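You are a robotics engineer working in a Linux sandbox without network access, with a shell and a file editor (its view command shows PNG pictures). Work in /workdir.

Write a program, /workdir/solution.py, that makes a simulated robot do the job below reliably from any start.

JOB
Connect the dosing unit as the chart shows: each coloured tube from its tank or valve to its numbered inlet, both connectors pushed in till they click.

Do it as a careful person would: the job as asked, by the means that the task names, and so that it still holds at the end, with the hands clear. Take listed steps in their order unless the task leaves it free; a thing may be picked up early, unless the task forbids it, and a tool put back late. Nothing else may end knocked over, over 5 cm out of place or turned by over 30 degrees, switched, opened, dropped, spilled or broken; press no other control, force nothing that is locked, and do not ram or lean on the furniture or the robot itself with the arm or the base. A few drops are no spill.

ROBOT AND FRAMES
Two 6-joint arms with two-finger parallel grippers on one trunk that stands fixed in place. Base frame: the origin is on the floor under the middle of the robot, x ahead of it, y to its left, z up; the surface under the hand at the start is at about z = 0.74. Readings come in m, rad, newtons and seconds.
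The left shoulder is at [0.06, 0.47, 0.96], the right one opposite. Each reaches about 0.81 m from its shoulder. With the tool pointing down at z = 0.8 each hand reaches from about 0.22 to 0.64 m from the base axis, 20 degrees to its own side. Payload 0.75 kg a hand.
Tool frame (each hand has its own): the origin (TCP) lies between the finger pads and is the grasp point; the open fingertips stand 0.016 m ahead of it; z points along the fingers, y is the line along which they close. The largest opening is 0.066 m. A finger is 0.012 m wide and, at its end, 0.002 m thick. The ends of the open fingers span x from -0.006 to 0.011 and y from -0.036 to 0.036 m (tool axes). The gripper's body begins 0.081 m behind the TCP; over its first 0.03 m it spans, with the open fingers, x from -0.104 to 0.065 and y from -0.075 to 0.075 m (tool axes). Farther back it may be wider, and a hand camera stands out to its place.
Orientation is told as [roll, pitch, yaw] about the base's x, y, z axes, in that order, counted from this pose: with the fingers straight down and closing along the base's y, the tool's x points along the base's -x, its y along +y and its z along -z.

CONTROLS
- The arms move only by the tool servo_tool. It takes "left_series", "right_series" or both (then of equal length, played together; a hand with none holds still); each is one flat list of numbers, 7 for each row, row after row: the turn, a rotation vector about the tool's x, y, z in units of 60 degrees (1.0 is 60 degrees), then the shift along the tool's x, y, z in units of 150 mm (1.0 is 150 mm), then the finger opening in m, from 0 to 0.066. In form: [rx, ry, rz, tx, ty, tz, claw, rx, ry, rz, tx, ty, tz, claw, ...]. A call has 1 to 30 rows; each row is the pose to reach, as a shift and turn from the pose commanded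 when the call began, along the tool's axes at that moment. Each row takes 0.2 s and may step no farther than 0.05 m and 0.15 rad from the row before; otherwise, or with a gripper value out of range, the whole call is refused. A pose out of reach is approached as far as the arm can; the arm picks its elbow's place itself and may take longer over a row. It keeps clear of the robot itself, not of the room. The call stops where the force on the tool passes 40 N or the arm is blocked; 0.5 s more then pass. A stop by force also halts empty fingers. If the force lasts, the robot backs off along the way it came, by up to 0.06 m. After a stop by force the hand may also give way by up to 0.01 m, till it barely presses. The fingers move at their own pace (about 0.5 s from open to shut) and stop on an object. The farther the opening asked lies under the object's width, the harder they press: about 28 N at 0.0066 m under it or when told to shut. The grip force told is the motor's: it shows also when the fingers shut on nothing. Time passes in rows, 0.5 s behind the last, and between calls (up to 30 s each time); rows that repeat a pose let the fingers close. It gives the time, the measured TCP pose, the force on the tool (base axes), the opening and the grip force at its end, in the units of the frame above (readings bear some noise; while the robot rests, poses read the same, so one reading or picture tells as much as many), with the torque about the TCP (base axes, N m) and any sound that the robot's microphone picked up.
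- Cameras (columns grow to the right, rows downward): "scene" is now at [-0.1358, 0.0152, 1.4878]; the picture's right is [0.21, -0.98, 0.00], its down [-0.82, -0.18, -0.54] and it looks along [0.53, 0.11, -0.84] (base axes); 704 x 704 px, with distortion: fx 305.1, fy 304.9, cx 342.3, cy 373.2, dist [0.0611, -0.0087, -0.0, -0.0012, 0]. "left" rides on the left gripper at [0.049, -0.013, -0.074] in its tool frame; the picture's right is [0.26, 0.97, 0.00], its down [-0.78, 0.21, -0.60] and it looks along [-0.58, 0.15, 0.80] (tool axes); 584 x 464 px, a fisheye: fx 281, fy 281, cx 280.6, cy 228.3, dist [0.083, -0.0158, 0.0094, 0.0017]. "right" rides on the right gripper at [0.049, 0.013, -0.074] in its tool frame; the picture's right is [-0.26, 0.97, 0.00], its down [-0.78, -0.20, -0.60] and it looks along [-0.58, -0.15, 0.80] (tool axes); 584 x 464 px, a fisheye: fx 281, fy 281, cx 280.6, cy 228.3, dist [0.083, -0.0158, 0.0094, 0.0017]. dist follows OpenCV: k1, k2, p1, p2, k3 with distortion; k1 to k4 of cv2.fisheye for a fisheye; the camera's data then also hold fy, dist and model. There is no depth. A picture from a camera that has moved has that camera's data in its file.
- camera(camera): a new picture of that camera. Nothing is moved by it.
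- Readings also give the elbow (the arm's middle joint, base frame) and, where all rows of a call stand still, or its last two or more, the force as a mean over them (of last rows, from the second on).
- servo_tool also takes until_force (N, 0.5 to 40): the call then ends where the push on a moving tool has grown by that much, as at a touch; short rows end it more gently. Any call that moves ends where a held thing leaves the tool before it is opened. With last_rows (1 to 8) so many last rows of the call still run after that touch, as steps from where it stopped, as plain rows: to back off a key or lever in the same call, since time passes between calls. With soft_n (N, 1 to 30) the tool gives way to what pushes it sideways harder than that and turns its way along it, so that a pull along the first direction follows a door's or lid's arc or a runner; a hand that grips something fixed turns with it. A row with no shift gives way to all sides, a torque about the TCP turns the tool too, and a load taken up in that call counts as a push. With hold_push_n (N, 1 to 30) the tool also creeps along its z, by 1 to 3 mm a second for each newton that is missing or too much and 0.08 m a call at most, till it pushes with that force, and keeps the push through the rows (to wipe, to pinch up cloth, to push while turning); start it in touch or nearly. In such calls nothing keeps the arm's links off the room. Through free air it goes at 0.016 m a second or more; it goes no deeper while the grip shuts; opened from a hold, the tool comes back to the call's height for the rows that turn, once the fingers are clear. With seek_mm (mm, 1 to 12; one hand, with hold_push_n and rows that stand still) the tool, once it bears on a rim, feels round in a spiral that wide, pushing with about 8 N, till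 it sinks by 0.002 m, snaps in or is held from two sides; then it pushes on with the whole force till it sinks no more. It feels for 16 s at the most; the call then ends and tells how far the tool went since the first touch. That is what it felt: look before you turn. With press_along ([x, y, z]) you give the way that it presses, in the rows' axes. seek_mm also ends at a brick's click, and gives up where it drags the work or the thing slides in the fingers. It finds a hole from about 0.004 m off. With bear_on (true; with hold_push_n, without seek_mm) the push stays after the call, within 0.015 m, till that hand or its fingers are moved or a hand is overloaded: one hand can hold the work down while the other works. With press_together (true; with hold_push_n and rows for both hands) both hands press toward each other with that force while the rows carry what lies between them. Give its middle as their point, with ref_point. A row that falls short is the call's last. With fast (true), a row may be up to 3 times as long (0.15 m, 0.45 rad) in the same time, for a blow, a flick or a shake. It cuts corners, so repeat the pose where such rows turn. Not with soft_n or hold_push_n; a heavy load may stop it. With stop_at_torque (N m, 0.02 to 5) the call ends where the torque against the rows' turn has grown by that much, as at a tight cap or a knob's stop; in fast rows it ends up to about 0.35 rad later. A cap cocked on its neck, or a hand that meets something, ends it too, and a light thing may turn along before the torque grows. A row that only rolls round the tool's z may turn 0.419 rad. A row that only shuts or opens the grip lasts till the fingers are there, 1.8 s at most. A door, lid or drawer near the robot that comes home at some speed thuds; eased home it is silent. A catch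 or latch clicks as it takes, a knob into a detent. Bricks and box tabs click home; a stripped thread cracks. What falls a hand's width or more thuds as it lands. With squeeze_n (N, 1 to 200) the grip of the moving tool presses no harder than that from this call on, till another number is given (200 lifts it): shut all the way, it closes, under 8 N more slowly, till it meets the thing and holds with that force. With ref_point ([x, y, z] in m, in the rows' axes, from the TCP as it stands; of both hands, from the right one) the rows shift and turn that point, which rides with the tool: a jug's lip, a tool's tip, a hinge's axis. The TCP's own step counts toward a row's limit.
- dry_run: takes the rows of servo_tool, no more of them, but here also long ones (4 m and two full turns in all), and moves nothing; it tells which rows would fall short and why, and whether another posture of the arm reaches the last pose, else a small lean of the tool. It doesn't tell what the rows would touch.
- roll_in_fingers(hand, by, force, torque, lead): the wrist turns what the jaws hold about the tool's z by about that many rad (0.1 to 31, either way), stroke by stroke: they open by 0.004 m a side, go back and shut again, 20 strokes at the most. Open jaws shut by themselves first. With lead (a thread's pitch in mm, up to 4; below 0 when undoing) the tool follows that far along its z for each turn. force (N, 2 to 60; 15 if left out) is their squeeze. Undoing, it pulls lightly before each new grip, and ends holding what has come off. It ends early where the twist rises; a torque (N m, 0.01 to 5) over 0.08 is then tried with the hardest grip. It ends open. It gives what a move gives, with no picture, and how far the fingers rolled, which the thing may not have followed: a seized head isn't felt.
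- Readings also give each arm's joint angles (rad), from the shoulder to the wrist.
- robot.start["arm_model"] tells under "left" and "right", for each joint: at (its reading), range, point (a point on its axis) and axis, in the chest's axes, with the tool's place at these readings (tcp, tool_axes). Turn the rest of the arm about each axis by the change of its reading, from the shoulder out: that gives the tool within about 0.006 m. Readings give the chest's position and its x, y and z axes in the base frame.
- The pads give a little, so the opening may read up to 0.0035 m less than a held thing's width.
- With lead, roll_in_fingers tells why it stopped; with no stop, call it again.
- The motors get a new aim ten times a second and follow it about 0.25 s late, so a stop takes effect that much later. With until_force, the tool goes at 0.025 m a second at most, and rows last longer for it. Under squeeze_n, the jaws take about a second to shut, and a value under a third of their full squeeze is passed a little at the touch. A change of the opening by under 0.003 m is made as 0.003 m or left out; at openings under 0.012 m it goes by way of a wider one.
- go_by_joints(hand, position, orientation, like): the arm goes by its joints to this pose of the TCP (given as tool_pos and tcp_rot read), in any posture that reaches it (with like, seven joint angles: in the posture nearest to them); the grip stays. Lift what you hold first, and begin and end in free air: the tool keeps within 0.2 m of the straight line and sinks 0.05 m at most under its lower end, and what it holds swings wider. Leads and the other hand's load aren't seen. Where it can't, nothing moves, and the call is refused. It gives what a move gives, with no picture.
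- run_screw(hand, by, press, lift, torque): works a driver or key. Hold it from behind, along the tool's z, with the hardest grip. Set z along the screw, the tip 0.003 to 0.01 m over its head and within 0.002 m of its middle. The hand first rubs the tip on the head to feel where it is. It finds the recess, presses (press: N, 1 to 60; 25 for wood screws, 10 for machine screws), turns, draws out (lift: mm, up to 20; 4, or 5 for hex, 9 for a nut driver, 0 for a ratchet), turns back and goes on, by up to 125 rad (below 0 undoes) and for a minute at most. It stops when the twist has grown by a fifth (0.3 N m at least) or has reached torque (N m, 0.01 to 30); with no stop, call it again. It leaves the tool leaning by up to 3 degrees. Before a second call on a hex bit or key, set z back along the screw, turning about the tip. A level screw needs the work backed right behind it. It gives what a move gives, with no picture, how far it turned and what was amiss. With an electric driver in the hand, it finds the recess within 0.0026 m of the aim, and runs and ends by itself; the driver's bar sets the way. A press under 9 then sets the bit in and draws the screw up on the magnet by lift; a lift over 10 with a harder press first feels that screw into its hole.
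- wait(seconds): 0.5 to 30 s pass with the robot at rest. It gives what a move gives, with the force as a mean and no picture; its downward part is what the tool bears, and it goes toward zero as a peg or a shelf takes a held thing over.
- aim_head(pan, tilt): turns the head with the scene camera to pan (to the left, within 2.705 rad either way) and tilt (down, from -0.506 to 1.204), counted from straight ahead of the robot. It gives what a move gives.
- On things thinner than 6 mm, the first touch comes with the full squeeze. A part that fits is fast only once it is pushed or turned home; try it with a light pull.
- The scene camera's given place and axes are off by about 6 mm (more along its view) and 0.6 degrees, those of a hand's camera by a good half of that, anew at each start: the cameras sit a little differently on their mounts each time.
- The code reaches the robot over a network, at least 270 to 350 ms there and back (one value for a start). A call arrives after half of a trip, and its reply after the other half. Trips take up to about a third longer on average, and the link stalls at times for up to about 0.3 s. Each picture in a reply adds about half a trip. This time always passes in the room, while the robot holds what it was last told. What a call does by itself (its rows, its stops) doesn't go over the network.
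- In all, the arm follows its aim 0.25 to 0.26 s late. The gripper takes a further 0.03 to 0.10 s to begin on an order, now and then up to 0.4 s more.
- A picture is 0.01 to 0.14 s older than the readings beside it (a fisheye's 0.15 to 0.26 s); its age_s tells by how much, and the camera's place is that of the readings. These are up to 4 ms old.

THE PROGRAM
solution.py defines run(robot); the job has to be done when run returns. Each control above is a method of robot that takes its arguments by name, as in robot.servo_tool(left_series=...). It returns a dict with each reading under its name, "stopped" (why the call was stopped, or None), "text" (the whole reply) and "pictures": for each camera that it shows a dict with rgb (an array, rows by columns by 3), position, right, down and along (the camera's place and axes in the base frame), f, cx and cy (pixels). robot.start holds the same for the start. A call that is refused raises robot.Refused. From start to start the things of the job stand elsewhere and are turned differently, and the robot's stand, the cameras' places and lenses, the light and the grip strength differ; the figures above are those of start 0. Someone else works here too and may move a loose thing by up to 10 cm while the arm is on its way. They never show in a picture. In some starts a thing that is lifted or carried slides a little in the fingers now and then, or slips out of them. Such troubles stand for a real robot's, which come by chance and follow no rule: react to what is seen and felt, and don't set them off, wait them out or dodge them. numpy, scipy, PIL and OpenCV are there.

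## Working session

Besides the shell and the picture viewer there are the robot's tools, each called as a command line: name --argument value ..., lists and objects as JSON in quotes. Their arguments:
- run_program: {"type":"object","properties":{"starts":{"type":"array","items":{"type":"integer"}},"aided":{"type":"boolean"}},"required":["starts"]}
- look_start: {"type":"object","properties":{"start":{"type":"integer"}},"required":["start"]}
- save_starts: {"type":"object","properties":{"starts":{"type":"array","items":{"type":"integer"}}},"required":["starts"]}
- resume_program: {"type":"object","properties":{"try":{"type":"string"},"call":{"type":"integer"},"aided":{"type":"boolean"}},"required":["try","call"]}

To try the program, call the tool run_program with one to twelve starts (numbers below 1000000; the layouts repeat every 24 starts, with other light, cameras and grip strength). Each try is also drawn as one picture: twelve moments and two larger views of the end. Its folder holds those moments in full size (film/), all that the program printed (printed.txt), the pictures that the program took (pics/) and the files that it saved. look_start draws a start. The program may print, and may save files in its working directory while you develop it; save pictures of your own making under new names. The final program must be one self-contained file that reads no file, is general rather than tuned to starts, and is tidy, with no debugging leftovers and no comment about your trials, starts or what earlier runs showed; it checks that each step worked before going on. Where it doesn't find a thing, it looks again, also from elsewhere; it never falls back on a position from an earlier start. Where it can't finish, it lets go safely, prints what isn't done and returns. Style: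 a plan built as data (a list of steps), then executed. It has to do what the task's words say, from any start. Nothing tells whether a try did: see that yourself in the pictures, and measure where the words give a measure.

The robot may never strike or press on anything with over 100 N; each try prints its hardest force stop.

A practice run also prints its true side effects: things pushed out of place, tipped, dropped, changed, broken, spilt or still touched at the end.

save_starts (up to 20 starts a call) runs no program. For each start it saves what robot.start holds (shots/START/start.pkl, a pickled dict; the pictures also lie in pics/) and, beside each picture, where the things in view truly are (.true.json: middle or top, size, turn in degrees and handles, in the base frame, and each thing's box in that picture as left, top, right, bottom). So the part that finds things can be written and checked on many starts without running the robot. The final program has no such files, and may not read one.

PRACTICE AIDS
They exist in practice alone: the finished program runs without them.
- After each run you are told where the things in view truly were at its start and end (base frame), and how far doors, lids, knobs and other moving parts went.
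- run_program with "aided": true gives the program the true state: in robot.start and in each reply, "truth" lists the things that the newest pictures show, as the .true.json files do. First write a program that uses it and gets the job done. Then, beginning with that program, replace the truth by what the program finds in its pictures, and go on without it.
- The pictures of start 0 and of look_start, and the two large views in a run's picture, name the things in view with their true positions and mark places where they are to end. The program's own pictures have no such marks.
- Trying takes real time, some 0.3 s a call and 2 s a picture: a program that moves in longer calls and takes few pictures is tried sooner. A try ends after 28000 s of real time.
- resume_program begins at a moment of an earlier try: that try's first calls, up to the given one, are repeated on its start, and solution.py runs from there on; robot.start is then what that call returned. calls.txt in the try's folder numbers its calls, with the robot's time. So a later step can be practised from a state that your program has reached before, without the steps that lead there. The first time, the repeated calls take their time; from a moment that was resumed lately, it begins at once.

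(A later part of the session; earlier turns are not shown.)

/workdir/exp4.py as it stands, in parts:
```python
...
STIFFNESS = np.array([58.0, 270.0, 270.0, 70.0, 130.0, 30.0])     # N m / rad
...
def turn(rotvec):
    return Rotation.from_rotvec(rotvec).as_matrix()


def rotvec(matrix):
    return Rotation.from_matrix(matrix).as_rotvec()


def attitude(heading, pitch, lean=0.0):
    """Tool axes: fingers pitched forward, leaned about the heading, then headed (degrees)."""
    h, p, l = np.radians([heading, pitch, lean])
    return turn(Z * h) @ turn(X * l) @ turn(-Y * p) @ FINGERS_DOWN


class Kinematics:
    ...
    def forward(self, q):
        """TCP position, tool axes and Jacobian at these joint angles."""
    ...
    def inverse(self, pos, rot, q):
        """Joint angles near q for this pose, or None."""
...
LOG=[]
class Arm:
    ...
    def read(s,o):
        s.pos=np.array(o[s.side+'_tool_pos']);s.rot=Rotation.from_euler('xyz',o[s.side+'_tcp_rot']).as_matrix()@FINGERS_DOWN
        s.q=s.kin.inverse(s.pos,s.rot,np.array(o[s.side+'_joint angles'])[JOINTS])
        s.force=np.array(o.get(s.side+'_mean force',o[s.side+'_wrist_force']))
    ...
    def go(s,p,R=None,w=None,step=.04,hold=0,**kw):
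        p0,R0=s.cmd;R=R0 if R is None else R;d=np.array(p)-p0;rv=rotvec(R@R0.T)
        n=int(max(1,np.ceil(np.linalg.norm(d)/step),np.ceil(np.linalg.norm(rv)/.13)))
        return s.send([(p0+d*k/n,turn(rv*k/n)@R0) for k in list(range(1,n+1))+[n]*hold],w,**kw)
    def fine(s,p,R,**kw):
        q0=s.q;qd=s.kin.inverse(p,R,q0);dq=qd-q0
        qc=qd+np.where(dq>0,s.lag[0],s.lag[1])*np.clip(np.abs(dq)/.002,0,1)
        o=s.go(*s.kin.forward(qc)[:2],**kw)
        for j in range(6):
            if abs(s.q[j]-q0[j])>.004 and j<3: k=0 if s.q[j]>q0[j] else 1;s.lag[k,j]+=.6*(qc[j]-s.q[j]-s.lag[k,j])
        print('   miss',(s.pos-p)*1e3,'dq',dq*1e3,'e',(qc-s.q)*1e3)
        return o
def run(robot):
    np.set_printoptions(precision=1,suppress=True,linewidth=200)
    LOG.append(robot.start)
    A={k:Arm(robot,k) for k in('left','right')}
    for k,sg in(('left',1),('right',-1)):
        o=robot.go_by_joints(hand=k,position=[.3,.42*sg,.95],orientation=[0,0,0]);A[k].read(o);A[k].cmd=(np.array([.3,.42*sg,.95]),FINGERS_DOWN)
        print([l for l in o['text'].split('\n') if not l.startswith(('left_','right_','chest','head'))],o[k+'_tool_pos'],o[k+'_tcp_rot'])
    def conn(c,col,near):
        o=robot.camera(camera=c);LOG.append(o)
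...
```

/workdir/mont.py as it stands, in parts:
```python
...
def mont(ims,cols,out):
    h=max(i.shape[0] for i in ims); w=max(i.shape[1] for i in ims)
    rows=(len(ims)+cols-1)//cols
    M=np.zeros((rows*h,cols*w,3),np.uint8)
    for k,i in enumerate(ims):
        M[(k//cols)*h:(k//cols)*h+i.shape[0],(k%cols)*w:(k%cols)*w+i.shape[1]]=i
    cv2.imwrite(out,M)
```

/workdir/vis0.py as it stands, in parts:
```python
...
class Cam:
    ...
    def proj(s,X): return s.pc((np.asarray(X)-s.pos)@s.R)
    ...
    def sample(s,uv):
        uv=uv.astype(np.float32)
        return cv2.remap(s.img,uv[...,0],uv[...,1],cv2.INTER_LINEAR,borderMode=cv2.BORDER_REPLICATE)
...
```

View /workdir/start0/pics/000_scene.png

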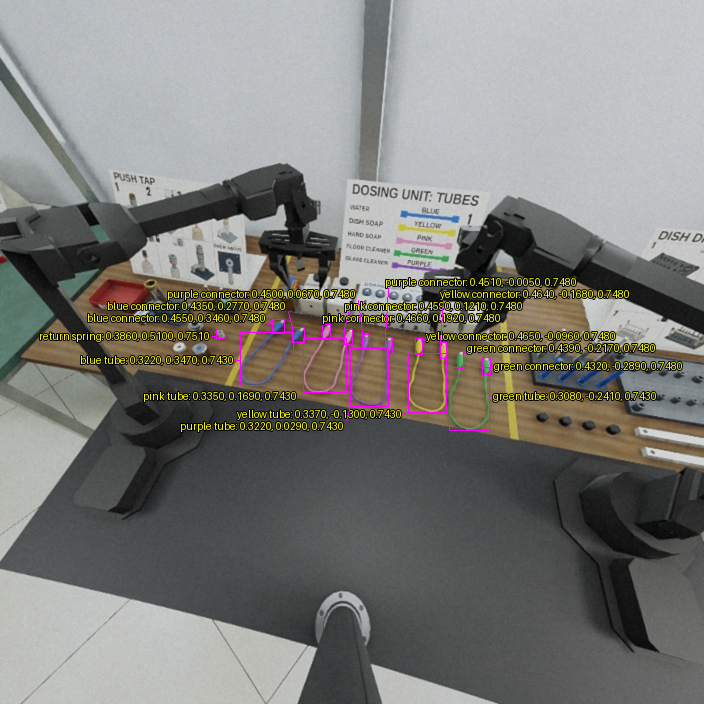

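```bash
cd /workdir && cat mont.py && cat shots/0/pics/000_scene.true.json | head -c 5000; echo; python3 -c "
import pickle
s=pickle.load(open('shots/0/start.pkl','rb'))
print(s.keys()); print(s['arm_model'])
"
```

```text
import cv2,sys,numpy as np
def mont(ims,cols,out):
    h=max(i.shape[0] for i in ims); w=max(i.shape[1] for i in ims)
    rows=(len(ims)+cols-1)//cols
    M=np.zeros((rows*h,cols*w,3),np.uint8)
    for k,i in enumerate(ims):
        M[(k//cols)*h:(k//cols)*h+i.shape[0],(k%cols)*w:(k%cols)*w+i.shape[1]]=i
    cv2.imwrite(out,M)
{"time_s": 0.0, "things": [{"name": "green tube", "centre": [0.308, -0.241, 0.743], "corners": [[0.235, -0.209, 0.742], [0.24, -0.267, 0.742], [0.405, -0.286, 0.748], [0.412, -0.214, 0.748]], "top_z": 0.748, "box": [449, 367, 489, 430]}, {"name": "green connector", "centre": [0.439, -0.217, 0.748], "size": [0.017, 0.017, 0.058], "yaw": -95.0, "tilt": 90, "foot_top_z": [0.74, 0.757], "box": [457, 351, 463, 368]}, {"name": "green connector", "centre": [0.432, -0.289, 0.748], "size": [0.017, 0.017, 0.058], "yaw": -95.0, "tilt": 90, "foot_top_z": [0.74, 0.757], "box": [482, 357, 490, 374]}, {"name": "pink tube", "centre": [0.335, 0.169, 0.743], "corners": [[0.262, 0.141, 0.742], [0.432, 0.123, 0.748], [0.439, 0.195, 0.748], [0.267, 0.206, 0.742]], "top_z": 0.748, "box": [303, 338, 346, 392]}, {"name": "pink connector", "centre": [0.466, 0.192, 0.748], "size": [0.017, 0.017, 0.058], "yaw": -96.0, "tilt": 90, "foot_top_z": [0.74, 0.757], "box": [322, 324, 330, 339]}, {"name": "pink connector", "centre": [0.459, 0.121, 0.748], "size": [0.017, 0.017, 0.058], "yaw": -96.0, "tilt": 90, "foot_top_z": [0.74, 0.757], "box": [344, 329, 352, 344]}, {"name": "blue tube", "centre": [0.322, 0.347, 0.743], "corners": [[0.245, 0.332, 0.742], [0.409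, 0.285, 0.748], [0.429, 0.354, 0.748], [0.262, 0.395, 0.742]], "top_z": 0.748, "box": [240, 332, 293, 385]}, {"name": "blue connector", "centre": [0.455, 0.346, 0.748], "size": [0.017, 0.017, 0.058], "yaw": -106.0, "tilt": 90, "foot_top_z": [0.74, 0.757], "box": [272, 319, 284, 333]}, {"name": "blue connector", "centre": [0.435, 0.277, 0.748], "size": [0.017, 0.017, 0.058], "yaw": -106.0, "tilt": 90, "foot_top_z": [0.74, 0.757], "box": [292, 327, 304, 342]}, {"name": "yellow tube", "centre": [0.337, -0.13, 0.743], "corners": [[0.269, -0.095, 0.742], [0.267, -0.165, 0.742], [0.437, -0.168, 0.748], [0.438, -0.096, 0.748]], "top_z": 0.748, "box": [408, 353, 446, 412]}, {"name": "yellow connector", "centre": [0.465, -0.096, 0.748], "size": [0.017, 0.017, 0.058], "yaw": -91.0, "tilt": 90, "foot_top_z": [0.74, 0.757], "box": [415, 338, 422, 354]}, {"name": "yellow connector", "centre": [0.464, -0.168, 0.748], "size": [0.017, 0.017, 0.058], "yaw": -91.0, "tilt": 90, "foot_top_z": [0.74, 0.757], "box": [440, 342, 446, 358]}, {"name": "purple tube", "centre": [0.322, 0.029, 0.743], "corners": [[0.254, 0.063, 0.742], [0.253, -0.007, 0.742], [0.424, -0.006, 0.748], [0.423, 0.066, 0.748]], "top_z": 0.748, "box": [350, 348, 388, 406]}, {"name": "purple connector", "centre": [0.45, 0.067, 0.748], "size": [0.017, 0.017, 0.058], "yaw": -89.0, "tilt": 90, "foot_top_z": [0.74, 0.757], "box": [362, 334, 369, 349]}, {"name": "purple connector", "centre": [0.451, -0.005, 0.748], "size": [0.017, 0.017, 0.058], "yaw": -89.0, "tilt": 90, "foot_top_z": [0.74, 0.757], "box": [385, 337, 392, 353]}, {"name": "return spring", "centre": [0.386, 0.51, 0.751], "size": [0.019, 0.018, 0.022], "yaw": -90.0, "tilt": 0, "foot_top_z": [0.74, 0.762], "box": [216, 329, 225, 338]}]}
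dict_keys(['stopped', 'text', 't', 'left_tool_pos', 'left_tcp_rot', 'left_wrist_force', 'left_moment', 'left_gripper_width', 'left_gripper_force', 'left_joint angles', 'left_elbow', 'right_tool_pos', 'right_tcp_rot', 'right_wrist_force', 'right_moment', 'right_gripper_width', 'right_gripper_force', 'right_joint angles', 'right_elbow', 'chest position', 'chest axes', 'head pan, tilt', 'pictures', 'arm_model'])
{'left': {'at': [0.7189, 0.16616, 0.0, 1.47131, -0.00017, 1.52036, 0.71524], 'range': [[-3.05433, 3.05433], [-1.81514, 1.22173], [0.0, 0.0], [0.03491, 3.10669], [-3.05433, 3.05433], [-1.8326, 2.19911], [-3.05433, 3.05433]], 'point': [[0.06, 0.47, -0.048], [0.06, 0.47, 0.0], [0.06, 0.47, 0.0], [0.1415, 0.3986, 0.286], [0.2917, 0.2672, 0.2727], [0.3668, 0.2015, 0.2661], [0.3655, 0.2026, 0.1613]], 'axis': [[0.0, 0.0, -1.0], [0.6586, 0.7525, 0.0], [0.0, 0.0, 0.0], [0.6586, 0.7525, 0.0], [-0.7508, 0.6571, 0.0666], [0.6586, 0.7525, 0.0001], [0.012, -0.0107, 0.9999]], 'slides': [False, False, False, False, False, False, False], 'tcp': [0.3645, 0.2036, 0.0663], 'tool_axes': [[-0.9999, 0.0029, 0.0113], [0.003, 0.9999, 0.0107], [-0.0112, 0.0107, -0.9999]]}, 'right': {'at': [1.04772, 0.18448, 0.0, 1.31929, 0.00279, 1.6544, 1.04266], 'range': [[-3.05433, 3.05433], [-1.81514, 1.22173], [0.0, 0.0], [0.03491, 3.10669], [-3.05433, 3.05433], [-1.8326, 2.19911], [-3.05433, 3.05433]], 'point': [[0.06, -0.47, -0.0481], [0.06, -0.47, 0.0], [0.06, -0.47, 0.0], [0.1167, -0.3716, 0.284], [0.2164, -0.1988, 0.2974], [0.2663, -0.1123, 0.3041], [0.2651, -0.1137, 0.1994]], 'axis': [[0.0, 0.0, 1.0], [-0.8663, 0.4996, 0.0], [0.0, 0.0, 0.0], [-0.8663, 0.4996, 0.0], [0.4984, 0.8643, 0.0671], [-0.8664, 0.4994, 0.0027], [-0.0106, -0.0129, -0.9999]], 'slides': [False, False, False, False, False, False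, False], 'tcp': [0.2642, -0.1149, 0.1044], 'tool_axes': [[-0.9999, -0.0043, 0.0098], [-0.0044, 0.9999, -0.0129], [-0.0098, -0.0129, -0.9999]]}}
```

```bash
cd /workdir && python3 -c "
import pickle,cv2,numpy as np
from mont import mont
L=pickle.load(open('runs/012_start0/log.pkl','rb'))
ims=[]
for o in L[1:]:
    for c,p in o.get('pictures',{}).items():
        if c=='scene': cv2.imwrite('v/s.png',cv2.resize(p['rgb'][150:480,120:600,::-1],None,fx=3,fy=3,interpolation=cv2.INTER_CUBIC))
        else: ims.append(cv2.rotate(p['rgb'][...,::-1],cv2.ROTATE_180))
print(len(ims), [k for k in p])
mont([ims[i] for i in (0,1,2,5,8,12)],3,'v/a.png')
"
```

```text
14 ['position', 'right', 'down', 'along', 'f', 'cx', 'cy', 'fy', 'dist', 'model', 'age_s', 'rgb']
```

View /workdir/v/a.png

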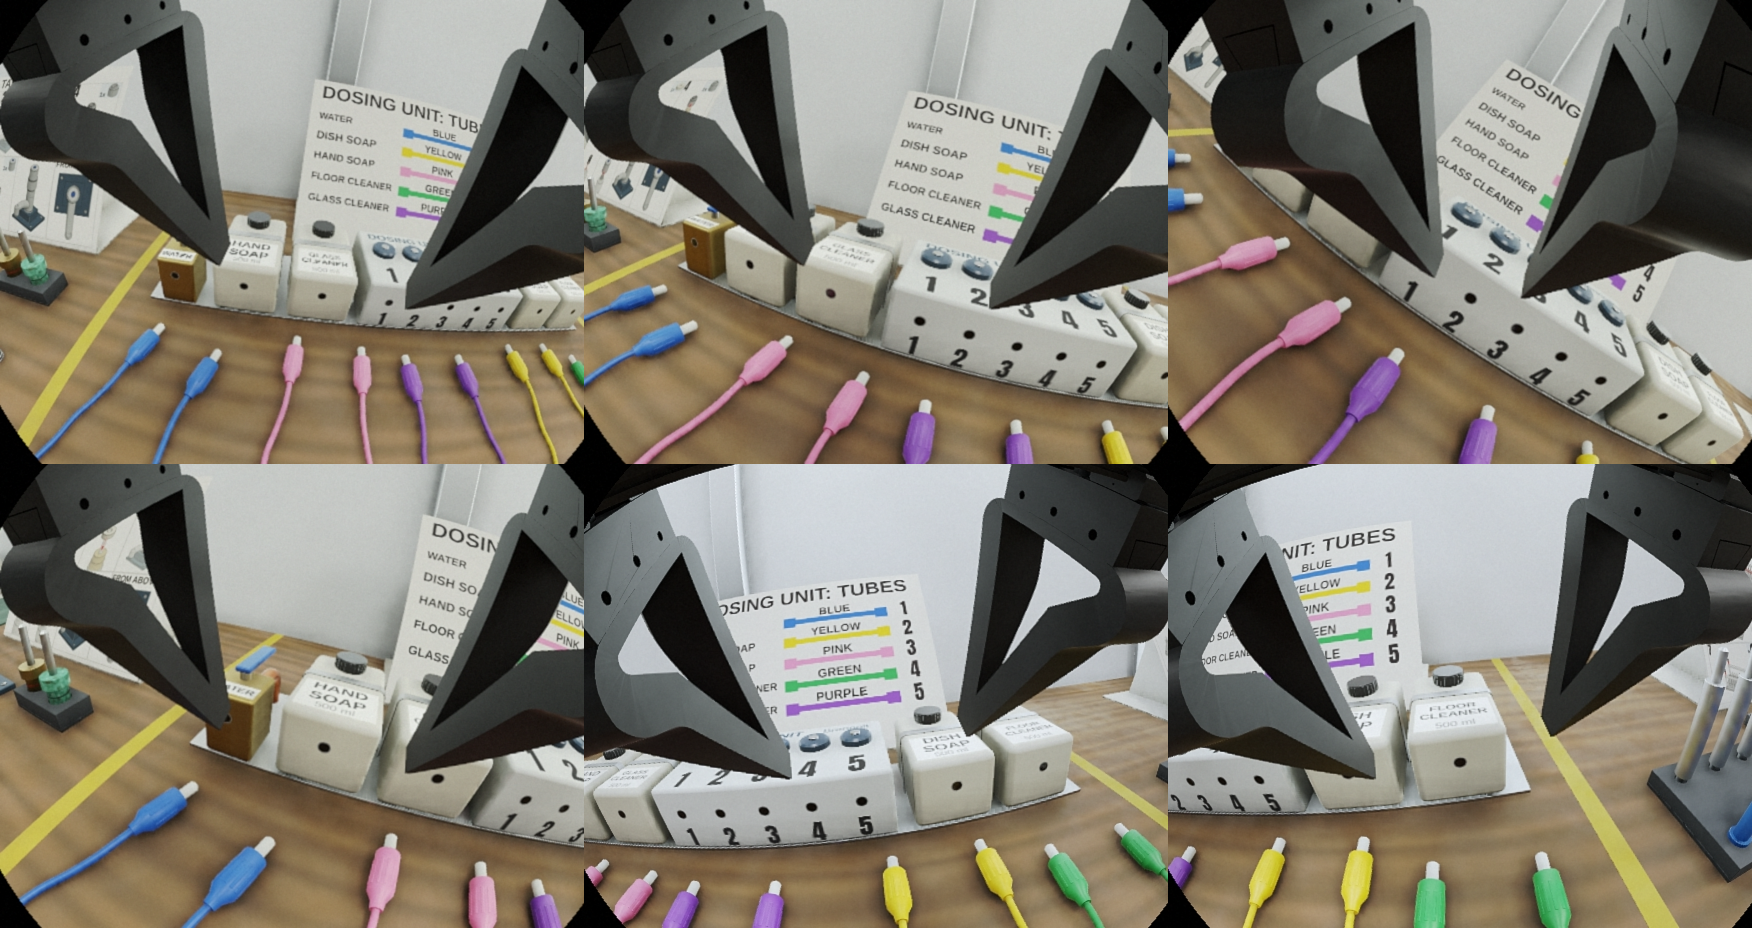

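View /workdir/v/s.png

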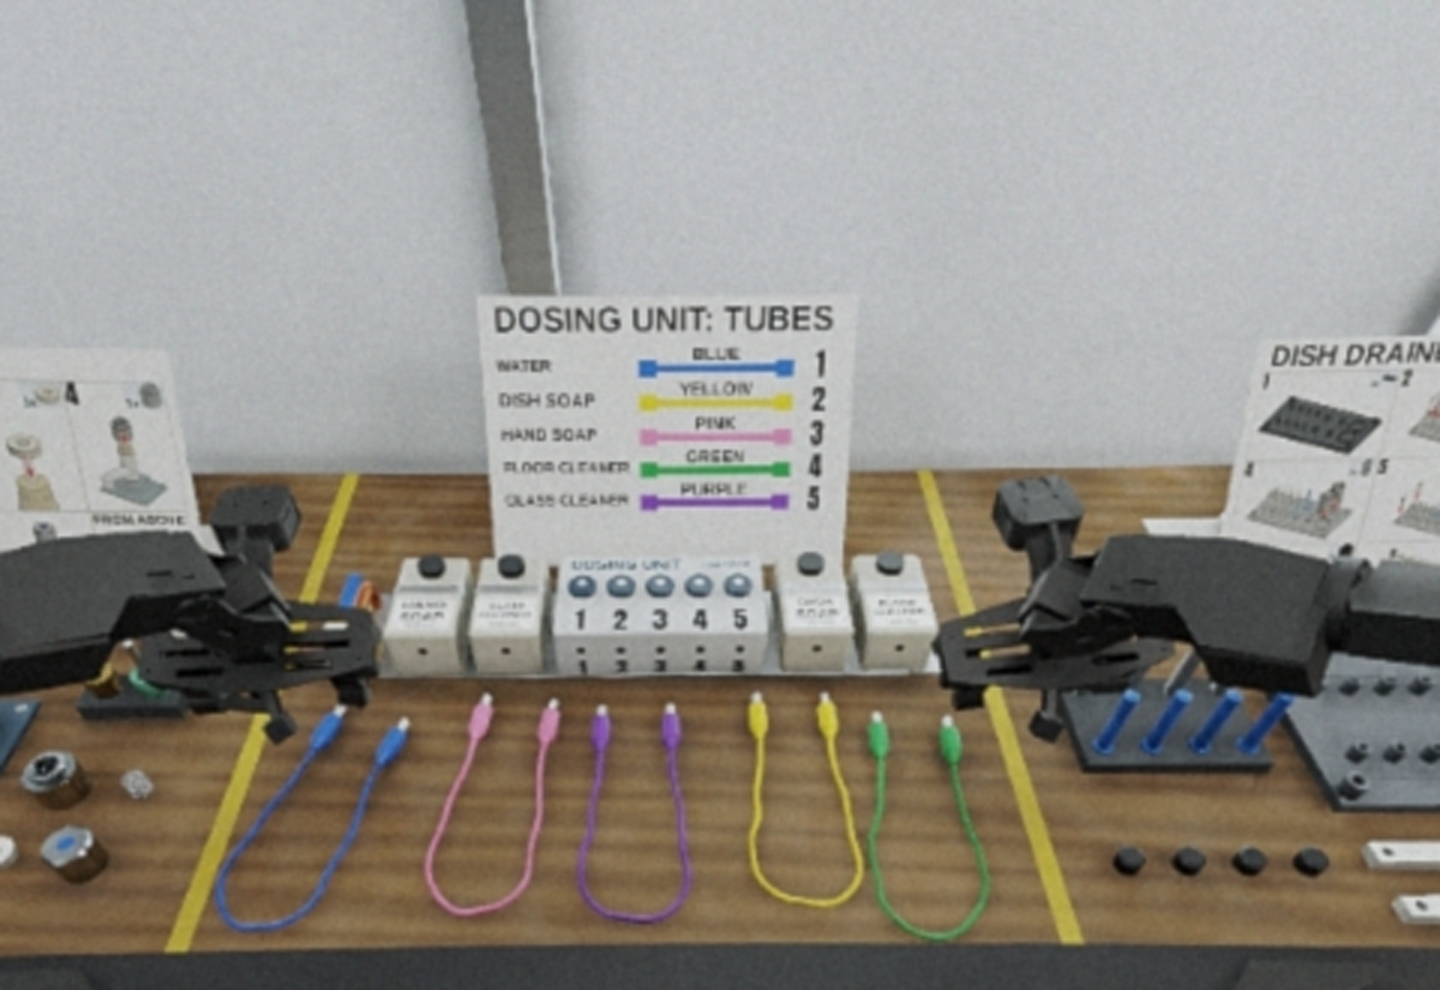

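```bash
cd /workdir && ls runs; cat runs/011_start0/printed.txt | cut -c1-220 | head -70; head -50 runs/011_start0/calls.txt | cut -c1-150
```

```text
003_start0
004_start0
005_start0
005_start2
006_start0
007_start0
008_start0
009_start0
010_start0
011_start0
012_start0
012_start15
012_start23
012_start4
012_start6
012_start8
['t: 1.8'] [0.2995, 0.4192, 0.9463] [0.003, 0.019, -0.002]
['t: 3.9'] [0.2993, -0.4186, 0.9463] [-0.002, 0.021, -0.003]
   truth [0.45, 0.067, 0.748] 1.0 90
   truth [0.45, 0.067, 0.748] 1.0 90
   miss [-3.6  2.6 -9.3] dq [ -4.9  76.2 -10.5 -37.8 -77.5  52.4] e [-4.6 -8.  -8.5 -8.  -9.6  3. ]
   truth [0.45, 0.067, 0.748] 1.0 90
   miss [-2.   1.6 -2.9] dq [ -2.1  14.   -1.8 -16.3 -31.3  17.7] e [ -3.7  -7.3  -4.4  -9.8 -15.8   9.3]
   truth [0.45, 0.067, 0.748] 1.0 90
   truth [0.44, 0.067, 0.786] 2.0 90
   truth [0.449, 0.004, 0.778] 1.0 89
   miss [-2.9  2.6 -5.1] dq [-29.3  18.6 -68.   41.1  37.  -82.3] e [ -3.5  -7.6 -16.    2.7   3.1  -8.4]
   truth [0.462, 0.006, 0.782] 0.0 89
   miss [-0.5  0.6 -0.2] dq [-19.1  22.6 -56.2  14.3  15.6 -36.8] e [-2.5 -7.2 -9.6 -0.6 -3.2  1.6]
   truth [0.476, 0.005, 0.785] 0.0 89
   miss [-0.7  1.9 -1.8] dq [-12.8  19.  -39.6   8.1  11.8 -20.3] e [ -0.7  -6.9 -14.7  -1.1   1.2   0. ]
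   truth [0.485, 0.006, 0.785] 0.0 89
   miss [-1.6  0.3 -0.8] dq [ -8.4  17.  -34.8   3.7   8.6 -14.8] e [ -2.4  -7.4 -12.6  -1.2  -3.   -0.2]
   truth [0.491, 0.005, 0.785] 0.0 89
   miss [-2.5 -1.3 -0.5] dq [-10.5  17.7 -36.5   3.9   9.5 -15. ] e [ -5.4 -10.6  -5.1  -2.8  -8.9  -1.2]
   truth [0.497, 0.003, 0.785] 0.0 89
5 F [-9.6  4.5  6.5] [0.0, -0.07, 0.05] e [-38.5  -2.3  -3.8  -7.7  -4.    0. ] off 26.57269117183993
   truth [0.498, 0.004, 0.784] 0.0 91
10 F [-8.8 -2.6  2.4] [-0.02, 0.1, -0.16] e [-76.8  -4.6  -7.7 -15.4  -8.1   0. ] off 48.56001361393054
   truth [0.502, 0.005, 0.784] -2.0 95
13 F [-14.   -0.1   4.6] [0.06, 0.16, -0.08] e [-99.5  -6.1 -10.  -20.  -10.7   0. ] off 67.2216276895196
   truth [0.504, 0.005, 0.784] -2.0 95
16 F [-14.4  -2.9   2.9] [0.1, 0.06, -0.18] e [-122.5   -7.5  -12.3  -24.6  -13.2    0. ] off 81.31223420853395
   truth [0.506, 0.005, 0.784] -2.0 95
  !! stopped in row 3 (left hand) the arm was blocked; the commanded pose is now the measured one
19 F [ 0.7 -2.   5. ] [0.12, 0.11, 0.09] e [-145.3   -8.9  -14.6  -29.2  -15.8    0. ] off 0.0
   truth [0.506, 0.005, 0.784] -1.0 95
   truth [0.506, 0.005, 0.784] -1.0 95
   truth [0.454, -0.006, 0.748] 22.0 90
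   truth [0.454, -0.006, 0.748] 22.0 90
   miss [ 1.4 -2.3 -5.2] dq [   3.9   64.1   15.8  -34.8 -106.6   36.5] e [  7.8  -6.6  22.9 -12.2 -17.1  11.4]
   truth [0.473, -0.012, 0.748] 18.0 90
   miss [ 3.7 -0.3  7.8] dq [  5.3  14.6  11.5 -15.  -39.2  17.7] e [  7.2   8.2  19.9  -6.7 -21.3   5.6]
   truth [0.474, -0.01, 0.748] 19.0 90
   truth [0.479, -0.018, 0.768] 3.0 84
   truth [0.506, 0.003, 0.785] 4.0 93
  !! stopped in row 5 (right hand) the force on the tool passed its limit at 40 N (the readings are from after the stop); the commanded pose is now the measured one
   miss [36.5 36.7  8.7] dq [  34.4 -143.4  286.  -124.7 -109.3  224.5] e [  27.7 -120.1  236.9 -107.2  -66.1  188.1]
   truth [0.505, 0.002, 0.786] 7.0 90
  !! stopped in row 9 (right hand) the force on the tool passed its limit at 40 N (the readings are from after the stop); the commanded pose is now the measured one
   miss [32.4 27.9 18.8] dq [  17.  -109.6  211.   -83.4  -40.7  155.8] e [  43.5 -118.3  268.5  -44.1   26.9  115.3]
   truth [0.505, 0.002, 0.786] 8.0 89
  !! stopped in row 7 (right hand) the force on the tool passed its limit at 40 N (the readings are from after the stop); the commanded pose is now the measured one
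   miss [23.  36.3  5.7] dq [ -3.3 -77.6 124.6  -4.6  58.   48.8] e [  23.1 -165.   324.1    5.4   84.6   50.6]
   truth [0.505, 0.001, 0.787] 9.0 89
  !! stopped in row 7 (right hand) the force on the tool passed its limit at 40 N (the readings are from after the stop); the commanded pose is now the measured one
   miss [14.9 33.4  6.7] dq [-14.9 -56.7  81.6  24.7  94.1  20. ] e [  13.2 -177.8  339.6   36.7  113.1   24.8]
   truth [0.504, 0.001, 0.787] 10.0 88
Traceback (most recent call last):
  File "solution.py", line 118, in run
    L.fine(L.pos+D.T@(H-[.026,0,0]-t['centre']),RI,step=.003);conn(side,col,H)
    ~~~~~~^^^^^^^^^^^^^^^^^^^^^^^^^^^^^^^^^^^^^^^^^^^^^^^^^^^
  File "solution.py", line 87, in fine
    o=s.go(*s.kin.forward(qc)[:2],**kw)
  File "solution.py", line 83, in go
    return s.send([(p0+d*k/n,turn(rv*k/n)@R0) for k in list(range(1,n+1))+[n]*hold],w,**kw)
           ~~~~~~^^^^^^^^^^^^^^^^^^^^^^^^^^^^^^^^^^^^^^^^^^^^^^^^^^^^^^^^^^^^^^^^^^^^^^^^^^
  File "solution.py", line 74, in send
    o=s.robot.servo_tool(**{s.side+'_series':[float(x) for x in rows]},**kw);s.read(o)
1 1.8 s go_by_joints
2 3.9 s go_by_joints
3 4.3 s camera
4 7.6 s servo_tool
5 7.9 s camera
6 9.4 s servo_tool
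7 9.9 s camera
8 11.5 s servo_tool
9 11.8 s camera
10 13.8 s servo_tool
11 15.2 s servo_tool
12 15.6 s camera
13 17.1 s servo_tool
14 17.4 s camera
15 19.1 s servo_tool
16 19.4 s camera
17 21.0 s servo_tool
18 21.4 s camera
19 22.8 s servo_tool
20 23.1 s camera
21 24.5 s servo_tool
22 24.9 s camera
23 26.5 s servo_tool
24 26.9 s camera
25 29.0 s servo_tool
26 29.3 s camera
27 31.4 s servo_tool
28 31.7 s camera
29 33.6 s servo_tool
30 34.0 s camera
31 35.8 s servo_tool
32 36.1 s camera
33 37.7 s servo_tool
34 38.1 s camera
35 39.2 s servo_tool
36 40.8 s servo_tool
37 42.0 s servo_tool
38 42.3 s camera
39 45.7 s servo_tool
40 46.0 s camera
41 49.5 s servo_tool
42 49.8 s camera
43 51.2 s servo_tool
44 51.6 s camera
45 53.1 s servo_tool
46 53.6 s camera
47 55.7 s servo_tool
48 56.9 s servo_tool
49 57.2 s camera
50 59.1 s servo_tool
```

```bash
cd /workdir && python3 - <<'E'
s=open('exp4.py').read()
head=s[:s.index('def run(robot):')]
open('exphead.py','w').write(head)
body='''
def push(L,u,R,conn,at,fmax=24):
    p0=L.pos.copy();side=np.zeros(3);f=2
    for it in range(22):
        s=(L.pos-p0)@u;dev=L.pos-p0-s*u
        side-=np.clip(dev*1e3*1.2,-3,3)
        q0=L.kin.inverse(p0+u*(s+.001),R,L.q);J=L.kin.forward(q0)[2]
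        dq=np.linalg.solve(J,np.r_[u,0,0,0])
        F=u*f+side
        e=J.T@np.r_[F,np.cross(at,F)]/STIFFNESS+np.where(dq>0,L.lag[0],L.lag[1])
        o=L.go(*L.kin.forward(q0+e)[:2],step=.03)
        s=(L.pos-p0)@u;dev=L.pos-p0-s*u
        print('f',f,'side',side,'s %.1f'%(s*1e3),'dev',dev*1e3,'rot',np.degrees(rotvec(L.rot@R.T)),'F',L.force,'e',(q0+e-L.q)*1e3,end=' ');conn()
        if o['stopped'] or 'heard' in o: break
        if np.linalg.norm(dev)<.0012 or it%2: f+=1.5
def run(robot):
    np.set_printoptions(precision=1,suppress=True,linewidth=200)
    LOG.append(robot.start)
    A={k:Arm(robot,k) for k in('left','right')}
    for k,sg in(('left',1),('right',-1)):
        o=robot.go_by_joints(hand=k,position=[.3,.42*sg,.95],orientation=[0,0,0]);A[k].read(o);A[k].cmd=(A[k].pos,A[k].rot)
    def conn(c,col,near):
        o=robot.camera(camera=c);LOG.append(o)
        t=min((x for x in o['truth'] if x['name']==col+' connector'),key=lambda x:np.linalg.norm(np.array(x['centre'])-near))
        print('   truth',t['centre'],t['yaw']+90,t['tilt']);return t
    E={'left':(turn(np.radians([-1.8,1,2.7])),np.array([2.3,5.9,-4.9])*1e-3),'right':(turn(np.radians([-3.2,-2.5,5])),np.array([-1.5,5,3])*1e-3)}
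    for side,col,near,hy,P,lean in [('left','purple',.067,.005,22,-15)]:
        L=A[side];D,d=E[side];H=np.array([.5257,hy,.7858])
        t=conn('scene',col,[.45,near,.75]);C=np.array(t['centre']);yaw=t['yaw']+90
        a=turn(Z*np.radians(yaw))@X
        G=C-a*.007+[0,0,.009]-d;RG=D.T@attitude(yaw,P)
        L.go(G+[0,0,.06],RG,w=.036)
        L.fine(G+[0,0,.015],RG);L.fine(G,RG,step=.005);conn(side,col,C)
        L.go(L.cmd[0],w=0,hold=3)
        L.go(L.cmd[0]+[-.01,0,.05])
        RI=D.T@attitude(0,P,lean)
        L.go(H-[.029+.045,0,0]+[-.007,0,.009]-d,RI)
        t=conn(side,col,H);RI=turn(-Z*np.radians(t['yaw']+90))@L.rot
        for gap in (.03,.02,.011,.004,.001):
            L.fine(L.pos+D.T@(H-[.029+gap,0,0]-t['centre']),RI,step=.005);t=conn(side,col,H)
        L.pos=L.pos+D.T@((H-t['centre'])*[0,1,1])
        pickle.dump((L.pos,L.rot,L.q,L.cmd,L.lag,RI),open('state.pkl','wb'))
        push(L,D.T@X,RI,lambda:conn(side,col,H),np.array([.007,0,-.009]))
    pickle.dump(LOG,open('log.pkl','wb'))
'''
open('solution.py','w').write(head+body)
E
```

```text
(no output)
```

run_program --starts '[0]' --aided true

```text
start 0: the program ran to its end; ended at 45 s after 45 calls; force stops 0; side effects: ds purple tube a is still touched; picture: runs/013_start0/film.png
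truly, at the start (base frame, m): green tube middle [0.308, -0.241, 0.743]; green connector middle [0.439, -0.217, 0.748], turned -95.0 degrees; green connector middle [0.432, -0.289, 0.748], turned -95.0 degrees; pink tube middle [0.335, 0.169, 0.743]; pink connector middle [0.466, 0.192, 0.748], turned -96.0 degrees; pink connector middle [0.459, 0.121, 0.748], turned -96.0 degrees; blue tube middle [0.322, 0.347, 0.743]; blue connector middle [0.455, 0.346, 0.748], turned -106.0 degrees; blue connector middle [0.435, 0.277, 0.748], turned -106.0 degrees; yellow tube middle [0.337, -0.13, 0.743]; yellow connector middle [0.465, -0.096, 0.748], turned -91.0 degrees; yellow connector middle [0.464, -0.168, 0.748], turned -91.0 degrees; purple tube middle [0.322, 0.029, 0.743]; purple connector middle [0.45, 0.067, 0.748], turned -89.0 degrees; purple connector middle [0.451, -0.005, 0.748], turned -89.0 degrees; return spring middle [0.386, 0.51, 0.751], turned -90.0 degrees
truly, at the end (base frame, m): green tube middle [0.308, -0.241, 0.743]; green connector middle [0.439, -0.217, 0.748], turned -95.0 degrees; green connector middle [0.432, -0.289, 0.748], turned -95.0 degrees; pink tube middle [0.335, 0.169, 0.743]; pink connector middle [0.466, 0.192, 0.748], turned -96.0 degrees; pink connector middle [0.459, 0.121, 0.748], turned -96.0 degrees; blue tube middle [0.322, 0.347, 0.743]; blue connector middle [0.455, 0.346, 0.748], turned -106.0 degrees; blue connector middle [0.435, 0.277, 0.748], turned -106.0 degrees; yellow tube middle [0.337, -0.13, 0.743]; yellow connector middle [0.465, -0.096, 0.748], turned -91.0 degrees; yellow connector middle [0.464, -0.168, 0.748], turned -91.0 degrees; purple tube middle [0.375, -0.003, 0.753]; purple connector middle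 [0.513, 0.005, 0.786], turned -90.0 degrees; purple connector middle [0.486, -0.023, 0.748], turned -83.0 degrees; cup peg middle [0.416, -0.431, 0.792], turned -90.0 degrees
5  21.9 -37.3  20.   -0.2 -22.1] e [  1.9   4.5 -10.6  16.3  -2.   -9.1]
   truth [0.486, 0.006, 0.784] 0.0 90
   miss [-0.5  1.7 -1. ] dq [-11.   13.5 -33.9  23.6  12.  -27.8] e [ -0.    6.  -16.3  17.5   4.2 -11.3]
   truth [0.492, 0.007, 0.785] 0.0 90
   miss [0.8 1.  0.8] dq [ -5.5  11.2 -25.4  18.    7.7 -16.5] e [-0.1  4.9 -9.7 14.9 -4.1 -7.8]
   truth [0.497, 0.005, 0.787] 0.0 90
f 2 side [0. 0. 0.] s 1.5 dev [0.1 1.3 0.7] rot [ 0.7 -0.4 -0.3] F [-4.2  2.6  0.5] e [-16.2   4.7 -11.5  13.4  -4.9  -2.1]    truth [0.498, 0.007, 0.786] 0.0 90
f 2 side [-0.1 -1.6 -0.8] s 2.5 dev [ 0.   0.5 -0. ] rot [ 0.5 -0.3 -0.1] F [-4.4  4.1  1.5] e [ -4.7   4.4 -11.5  13.8  -4.3  -7. ]    truth [0.499, 0.006, 0.786] 0.0 90
f 3.5 side [-0.1 -2.2 -0.8] s 3.1 dev [-0.   0.   0.1] rot [ 0.4 -0.3 -0.4] F [-6.1  3.4  0.5] e [-11.4   4.7 -15.8   8.   -2.2   0.3]    truth [0.5, 0.005, 0.786] 0.0 90
f 5.0 side [-0.1 -2.2 -0.9] s 3.4 dev [-0.  -0.1  0.1] rot [ 0.3 -0.3 -0.5] F [-5.8  2.4  0.2] e [-22.9   6.  -20.3   4.7   0.3   0.5]    truth [0.5, 0.005, 0.786] 0.0 90
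f 6.5 side [-0.1 -2.1 -1.1] s 5.0 dev [0.  0.1 0.2] rot [ 0.4 -0.4 -0.6] F [-6.3  3.5 -0.2] e [-34.1   3.2 -16.2   5.2  -2.5   2.1]    truth [0.501, 0.005, 0.786] 0.0 91
f 8.0 side [-0.1 -2.2 -1.4] s 8.3 dev [ 0.  -0.  -0.1] rot [ 0.2 -0.7 -0.6] F [-8.4  1.9 -1.5] e [-42.6   0.7 -15.2   3.8   2.7   4.1]    truth [0.505, 0.005, 0.786] 0.0 91
f 9.5 side [-0.1 -2.2 -1.2] s 10.2 dev [ 0.   0.1 -0.2] rot [ 0.1 -0.5 -0.5] F [-10.1   2.5  -1.5] e [-55.2   2.8 -22.2  -1.8   1.8   1.5]    truth [0.507, 0.005, 0.786] 0.0 90
f 11.0 side [-0.1 -2.3 -1. ] s 11.4 dev [-0.  -0.1  0.1] rot [ 0.4 -0.3 -0.6] F [-15.1   4.5  -0.2] e [-66.3  -0.  -18.2  -5.9  -9.1   4.4]    truth [0.508, 0.005, 0.786] 0.0 90
f 12.5 side [-0.1 -2.2 -1.1] s 11.9 dev [-0.  -0.1  0.3] rot [ 0.5 -0.  -0.4] F [-16.3   6.3   0.3] e [-79.4  -0.7 -16.5 -10.8 -16.8   3. ]    truth [0.508, 0.005, 0.786] 0.0 90
f 14.0 side [-0.1 -2.1 -1.5] s 12.8 dev [-0.  -0.3 -0. ] rot [ 0.1 -0.3 -0.1] F [-17.1   4.5   1.1] e [-91.9   1.  -23.2  -8.1  -7.   -8. ]    truth [0.509, 0.005, 0.786] 0.0 90
f 15.5 side [-0.1 -1.7 -1.5] s 12.9 dev [-0.  -0.1  0.1] rot [ 0.4 -0.3 -0.4] F [-18.1   2.4  -1. ] e [-107.4    2.   -26.2  -11.1   -9.8   -1.7]    truth [0.509, 0.005, 0.786] 0.0 90
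  !! heard snap
f 17.0 side [-0.  -1.6 -1.6] s 16.8 dev [0.  0.9 0.4] rot [ 0.3 -0.7 -0.7] F [-16.2  -0.1  -1.8] e [-114.9   -2.1  -20.4  -12.    -7.2    7.3]    truth [0.513, 0.005, 0.786] 0.0 90
```

```bash
cd /workdir
cp solution.py v/exp5.py; tail -8 runs/013_start0/calls.txt
cat > body.py <<'E'
def run(robot):
    np.set_printoptions(precision=1,suppress=True,linewidth=200)
    old=pickle.load(open('/workdir/runs/013_start0/log.pkl','rb'))
    class R: pass
    r=R();r.start=old[0];L=Arm(r,'left');L.robot=robot;L.read(robot.start);L.w=0
    L.cmd=[o for o in old if 'cmd' in o][-1]['cmd'][1:]
    p0,_,_,_,L.lag,R=pickle.load(open('/workdir/runs/013_start0/state.pkl','rb'))
    u=turn(np.radians([-1.8,1,2.7])).T@X;at=np.array([.007,0,-.009]);side=np.array([0,-1.6,-1.6])
    for f in np.arange(17,32,1.):
        s=(L.pos-p0)@u;dev=L.pos-p0-s*u
        q0=L.kin.inverse(p0+u*(s+.001),R,L.q);J=L.kin.forward(q0)[2]
        dq=np.linalg.solve(J,np.r_[u,0,0,0])
        F=u*f+side
        e=J.T@np.r_[F,np.cross(at,F)]/STIFFNESS+np.where(dq>0,L.lag[0],L.lag[1])
        o=L.go(*L.kin.forward(q0+e)[:2],step=.03)
        s=(L.pos-p0)@u;dev=L.pos-p0-s*u
        print('f',f,'t',o['t'],'s %.1f'%(s*1e3),'dev',dev*1e3,'rot',np.degrees(rotvec(L.rot@R.T)),'F',L.force,'e',(q0+e-L.q)*1e3,np.linalg.norm(L.cmd[0]-L.pos)*1e3,o['left_gripper_force'])
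        if o['stopped'] : break
E
cat exphead.py body.py > solution.py
```

```text
38 39.9 s servo_tool
39 40.2 s camera
40 41.4 s servo_tool
41 41.8 s camera
42 43.0 s servo_tool
43 43.5 s camera
44 44.7 s servo_tool
45 45.1 s camera
```

resume_program --try "013_start0" --call 44 --aided true

```text
start 0: the program ran to its end; ended at 48 s after 3 calls; force stops 0; side effects: ds purple tube a is still touched; picture: runs/014_start0/film.png
truly, at the start (base frame, m): green tube middle [0.308, -0.241, 0.743]; green connector middle [0.439, -0.217, 0.748], turned -95.0 degrees; green connector middle [0.432, -0.289, 0.748], turned -95.0 degrees; pink tube middle [0.335, 0.169, 0.743]; pink connector middle [0.466, 0.192, 0.748], turned -96.0 degrees; pink connector middle [0.459, 0.121, 0.748], turned -96.0 degrees; blue tube middle [0.322, 0.347, 0.743]; blue connector middle [0.455, 0.346, 0.748], turned -106.0 degrees; blue connector middle [0.435, 0.277, 0.748], turned -106.0 degrees; yellow tube middle [0.337, -0.13, 0.743]; yellow connector middle [0.465, -0.096, 0.748], turned -91.0 degrees; yellow connector middle [0.464, -0.168, 0.748], turned -91.0 degrees; purple tube middle [0.322, 0.029, 0.743]; purple connector middle [0.45, 0.067, 0.748], turned -89.0 degrees; purple connector middle [0.451, -0.005, 0.748], turned -89.0 degrees; return spring middle [0.386, 0.51, 0.751], turned -90.0 degrees
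truly, at the end (base frame, m): green tube middle [0.308, -0.241, 0.743]; green connector middle [0.439, -0.217, 0.748], turned -95.0 degrees; green connector middle [0.432, -0.289, 0.748], turned -95.0 degrees; pink tube middle [0.335, 0.169, 0.743]; pink connector middle [0.466, 0.192, 0.748], turned -96.0 degrees; pink connector middle [0.459, 0.121, 0.748], turned -96.0 degrees; blue tube middle [0.322, 0.347, 0.743]; blue connector middle [0.455, 0.346, 0.748], turned -106.0 degrees; blue connector middle [0.435, 0.277, 0.748], turned -106.0 degrees; yellow tube middle [0.337, -0.13, 0.743]; yellow connector middle [0.465, -0.096, 0.748], turned -91.0 degrees; yellow connector middle [0.464, -0.168, 0.748], turned -91.0 degrees; purple tube middle [0.375, -0.003, 0.753]; purple connector middle [0.513, 0.005, 0.786], turned -89.0 degrees; purple connector middle [0.486, -0.023, 0.748], turned -83.0 degrees; cup peg middle [0.416, -0.431, 0.792], turned -90.0 degrees
f 17.0 t 45.9 s 17.0 dev [0.  0.4 0.5] rot [ 0.3 -0.3 -0.4] F [-23.2   6.2   1.6] e [-119.3    4.4  -31.4  -14.4   -8.    -2.5] 79.48618581251162 28.1
f 18.0 t 47.0 s 17.2 dev [0.  0.3 0.5] rot [ 0.3 -0.1 -0.4] F [-24.    3.7   1.3] e [-126.1    2.8  -29.1  -21.   -12.     2.2] 84.7775767516607 28.3
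  !! stopped in row 1 (left hand) the arm was blocked; the commanded pose is now the measured one
f 19.0 t 48.4 s 17.2 dev [0.  0.1 0.1] rot [ 0.4 -0.2 -0.4] F [ 1.  -0.5  3.3] e [-135.     0.8  -28.3  -19.3  -14.3   -1.1] 0.0 28.3
```

```bash
cd /workdir
python3 -c "
import pickle,cv2,numpy as np
from mont import mont
L=pickle.load(open('runs/013_start0/log.pkl','rb'))
ims=[]
for o in L[1:]:
    for c,p in o.get('pictures',{}).items():
        if c!='scene': ims.append(cv2.rotate(p['rgb'][...,::-1],cv2.ROTATE_180))
print(len(ims))
big=[cv2.resize(ims[i][170:464,150:444],None,fx=2,fy=2,interpolation=cv2.INTER_CUBIC) for i in (0,1,3,5,6,-1)]
mont(big,3,'v/a.png')
"
```

```text
19
```

View /workdir/v/a.png

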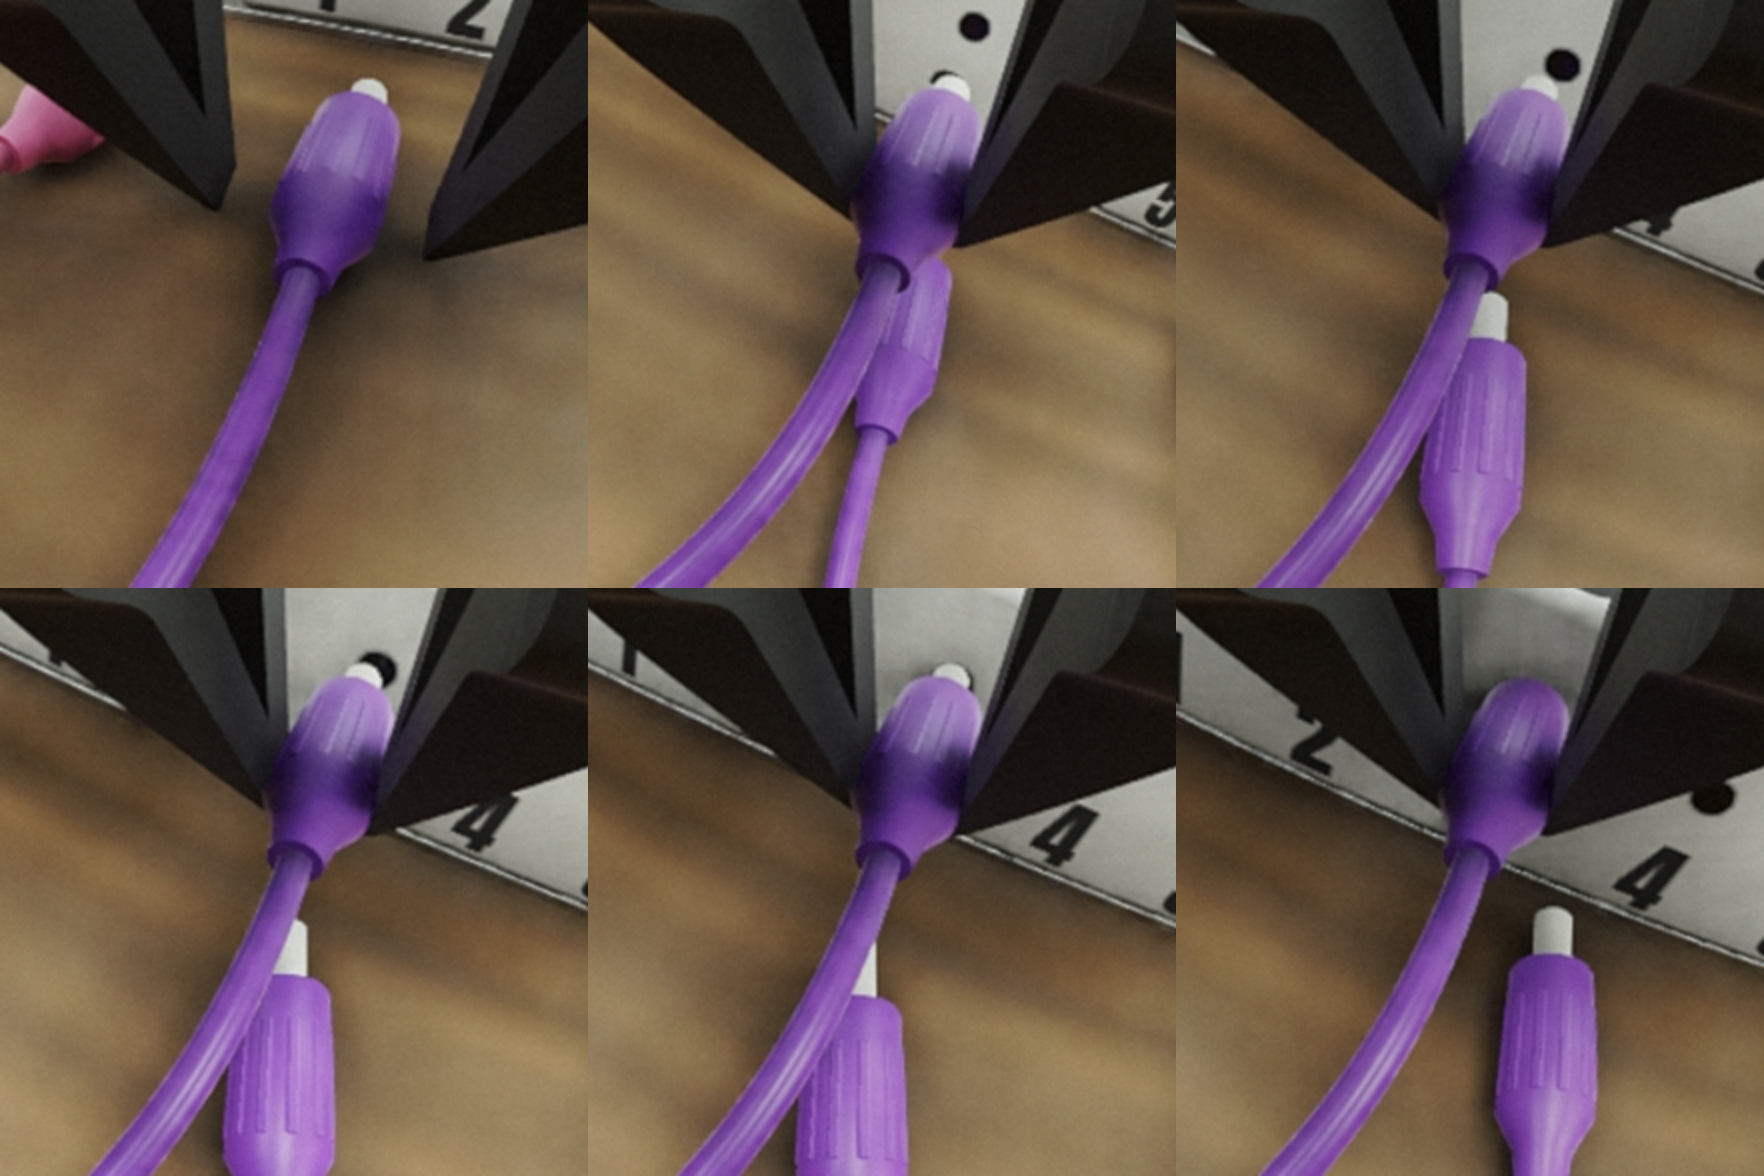

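```bash
cd /workdir && cat > t1.py <<'E'
from vis0 import *
from mont import mont
cams,prof,CON=pickle.load(open('ba0.pkl','rb'))
O=np.array([.5257,.005,.7858])
ims=[]
print([np.round(c.pos,2).tolist() for c in cams])
for i in range(0,len(cams),2):
    c=cams[i]
    y,x=np.meshgrid(np.arange(.38,-.32,-.0005),np.arange(.1,-.02,-.0005))
    im=c.sample(c.proj(O+np.stack([x,y,x*0+.030],-1)))[...,::-1].clip(0,255).astype(np.uint8).copy()
    for xx in np.arange(0,.1,.02): cv2.line(im,(0,int((.1-xx)/.0005)),(1400,int((.1-xx)/.0005)),(0,0,255),1)
    for yy in (.329,.2493,.1627,.084,0,-.084,-.165,-.253): cv2.line(im,(int((.38-yy)/.0005),0),(int((.38-yy)/.0005),240),(0,255,0),1)
    ims.append(im)
mont(ims,1,'v/a.png')
E
python3 t1.py
```

```text
[[0.33, 0.19, 0.93], [0.35, 0.24, 0.86], [0.39, 0.24, 0.84], [0.39, 0.14, 0.84], [0.34, 0.1, 0.85], [0.39, 0.05, 0.84], [0.37, 0.06, 0.81], [0.38, 0.11, 0.87], [0.32, -0.09, 0.93], [0.34, -0.13, 0.86], [0.38, -0.1, 0.84], [0.38, 0.02, 0.84], [0.34, 0.01, 0.85]]
```

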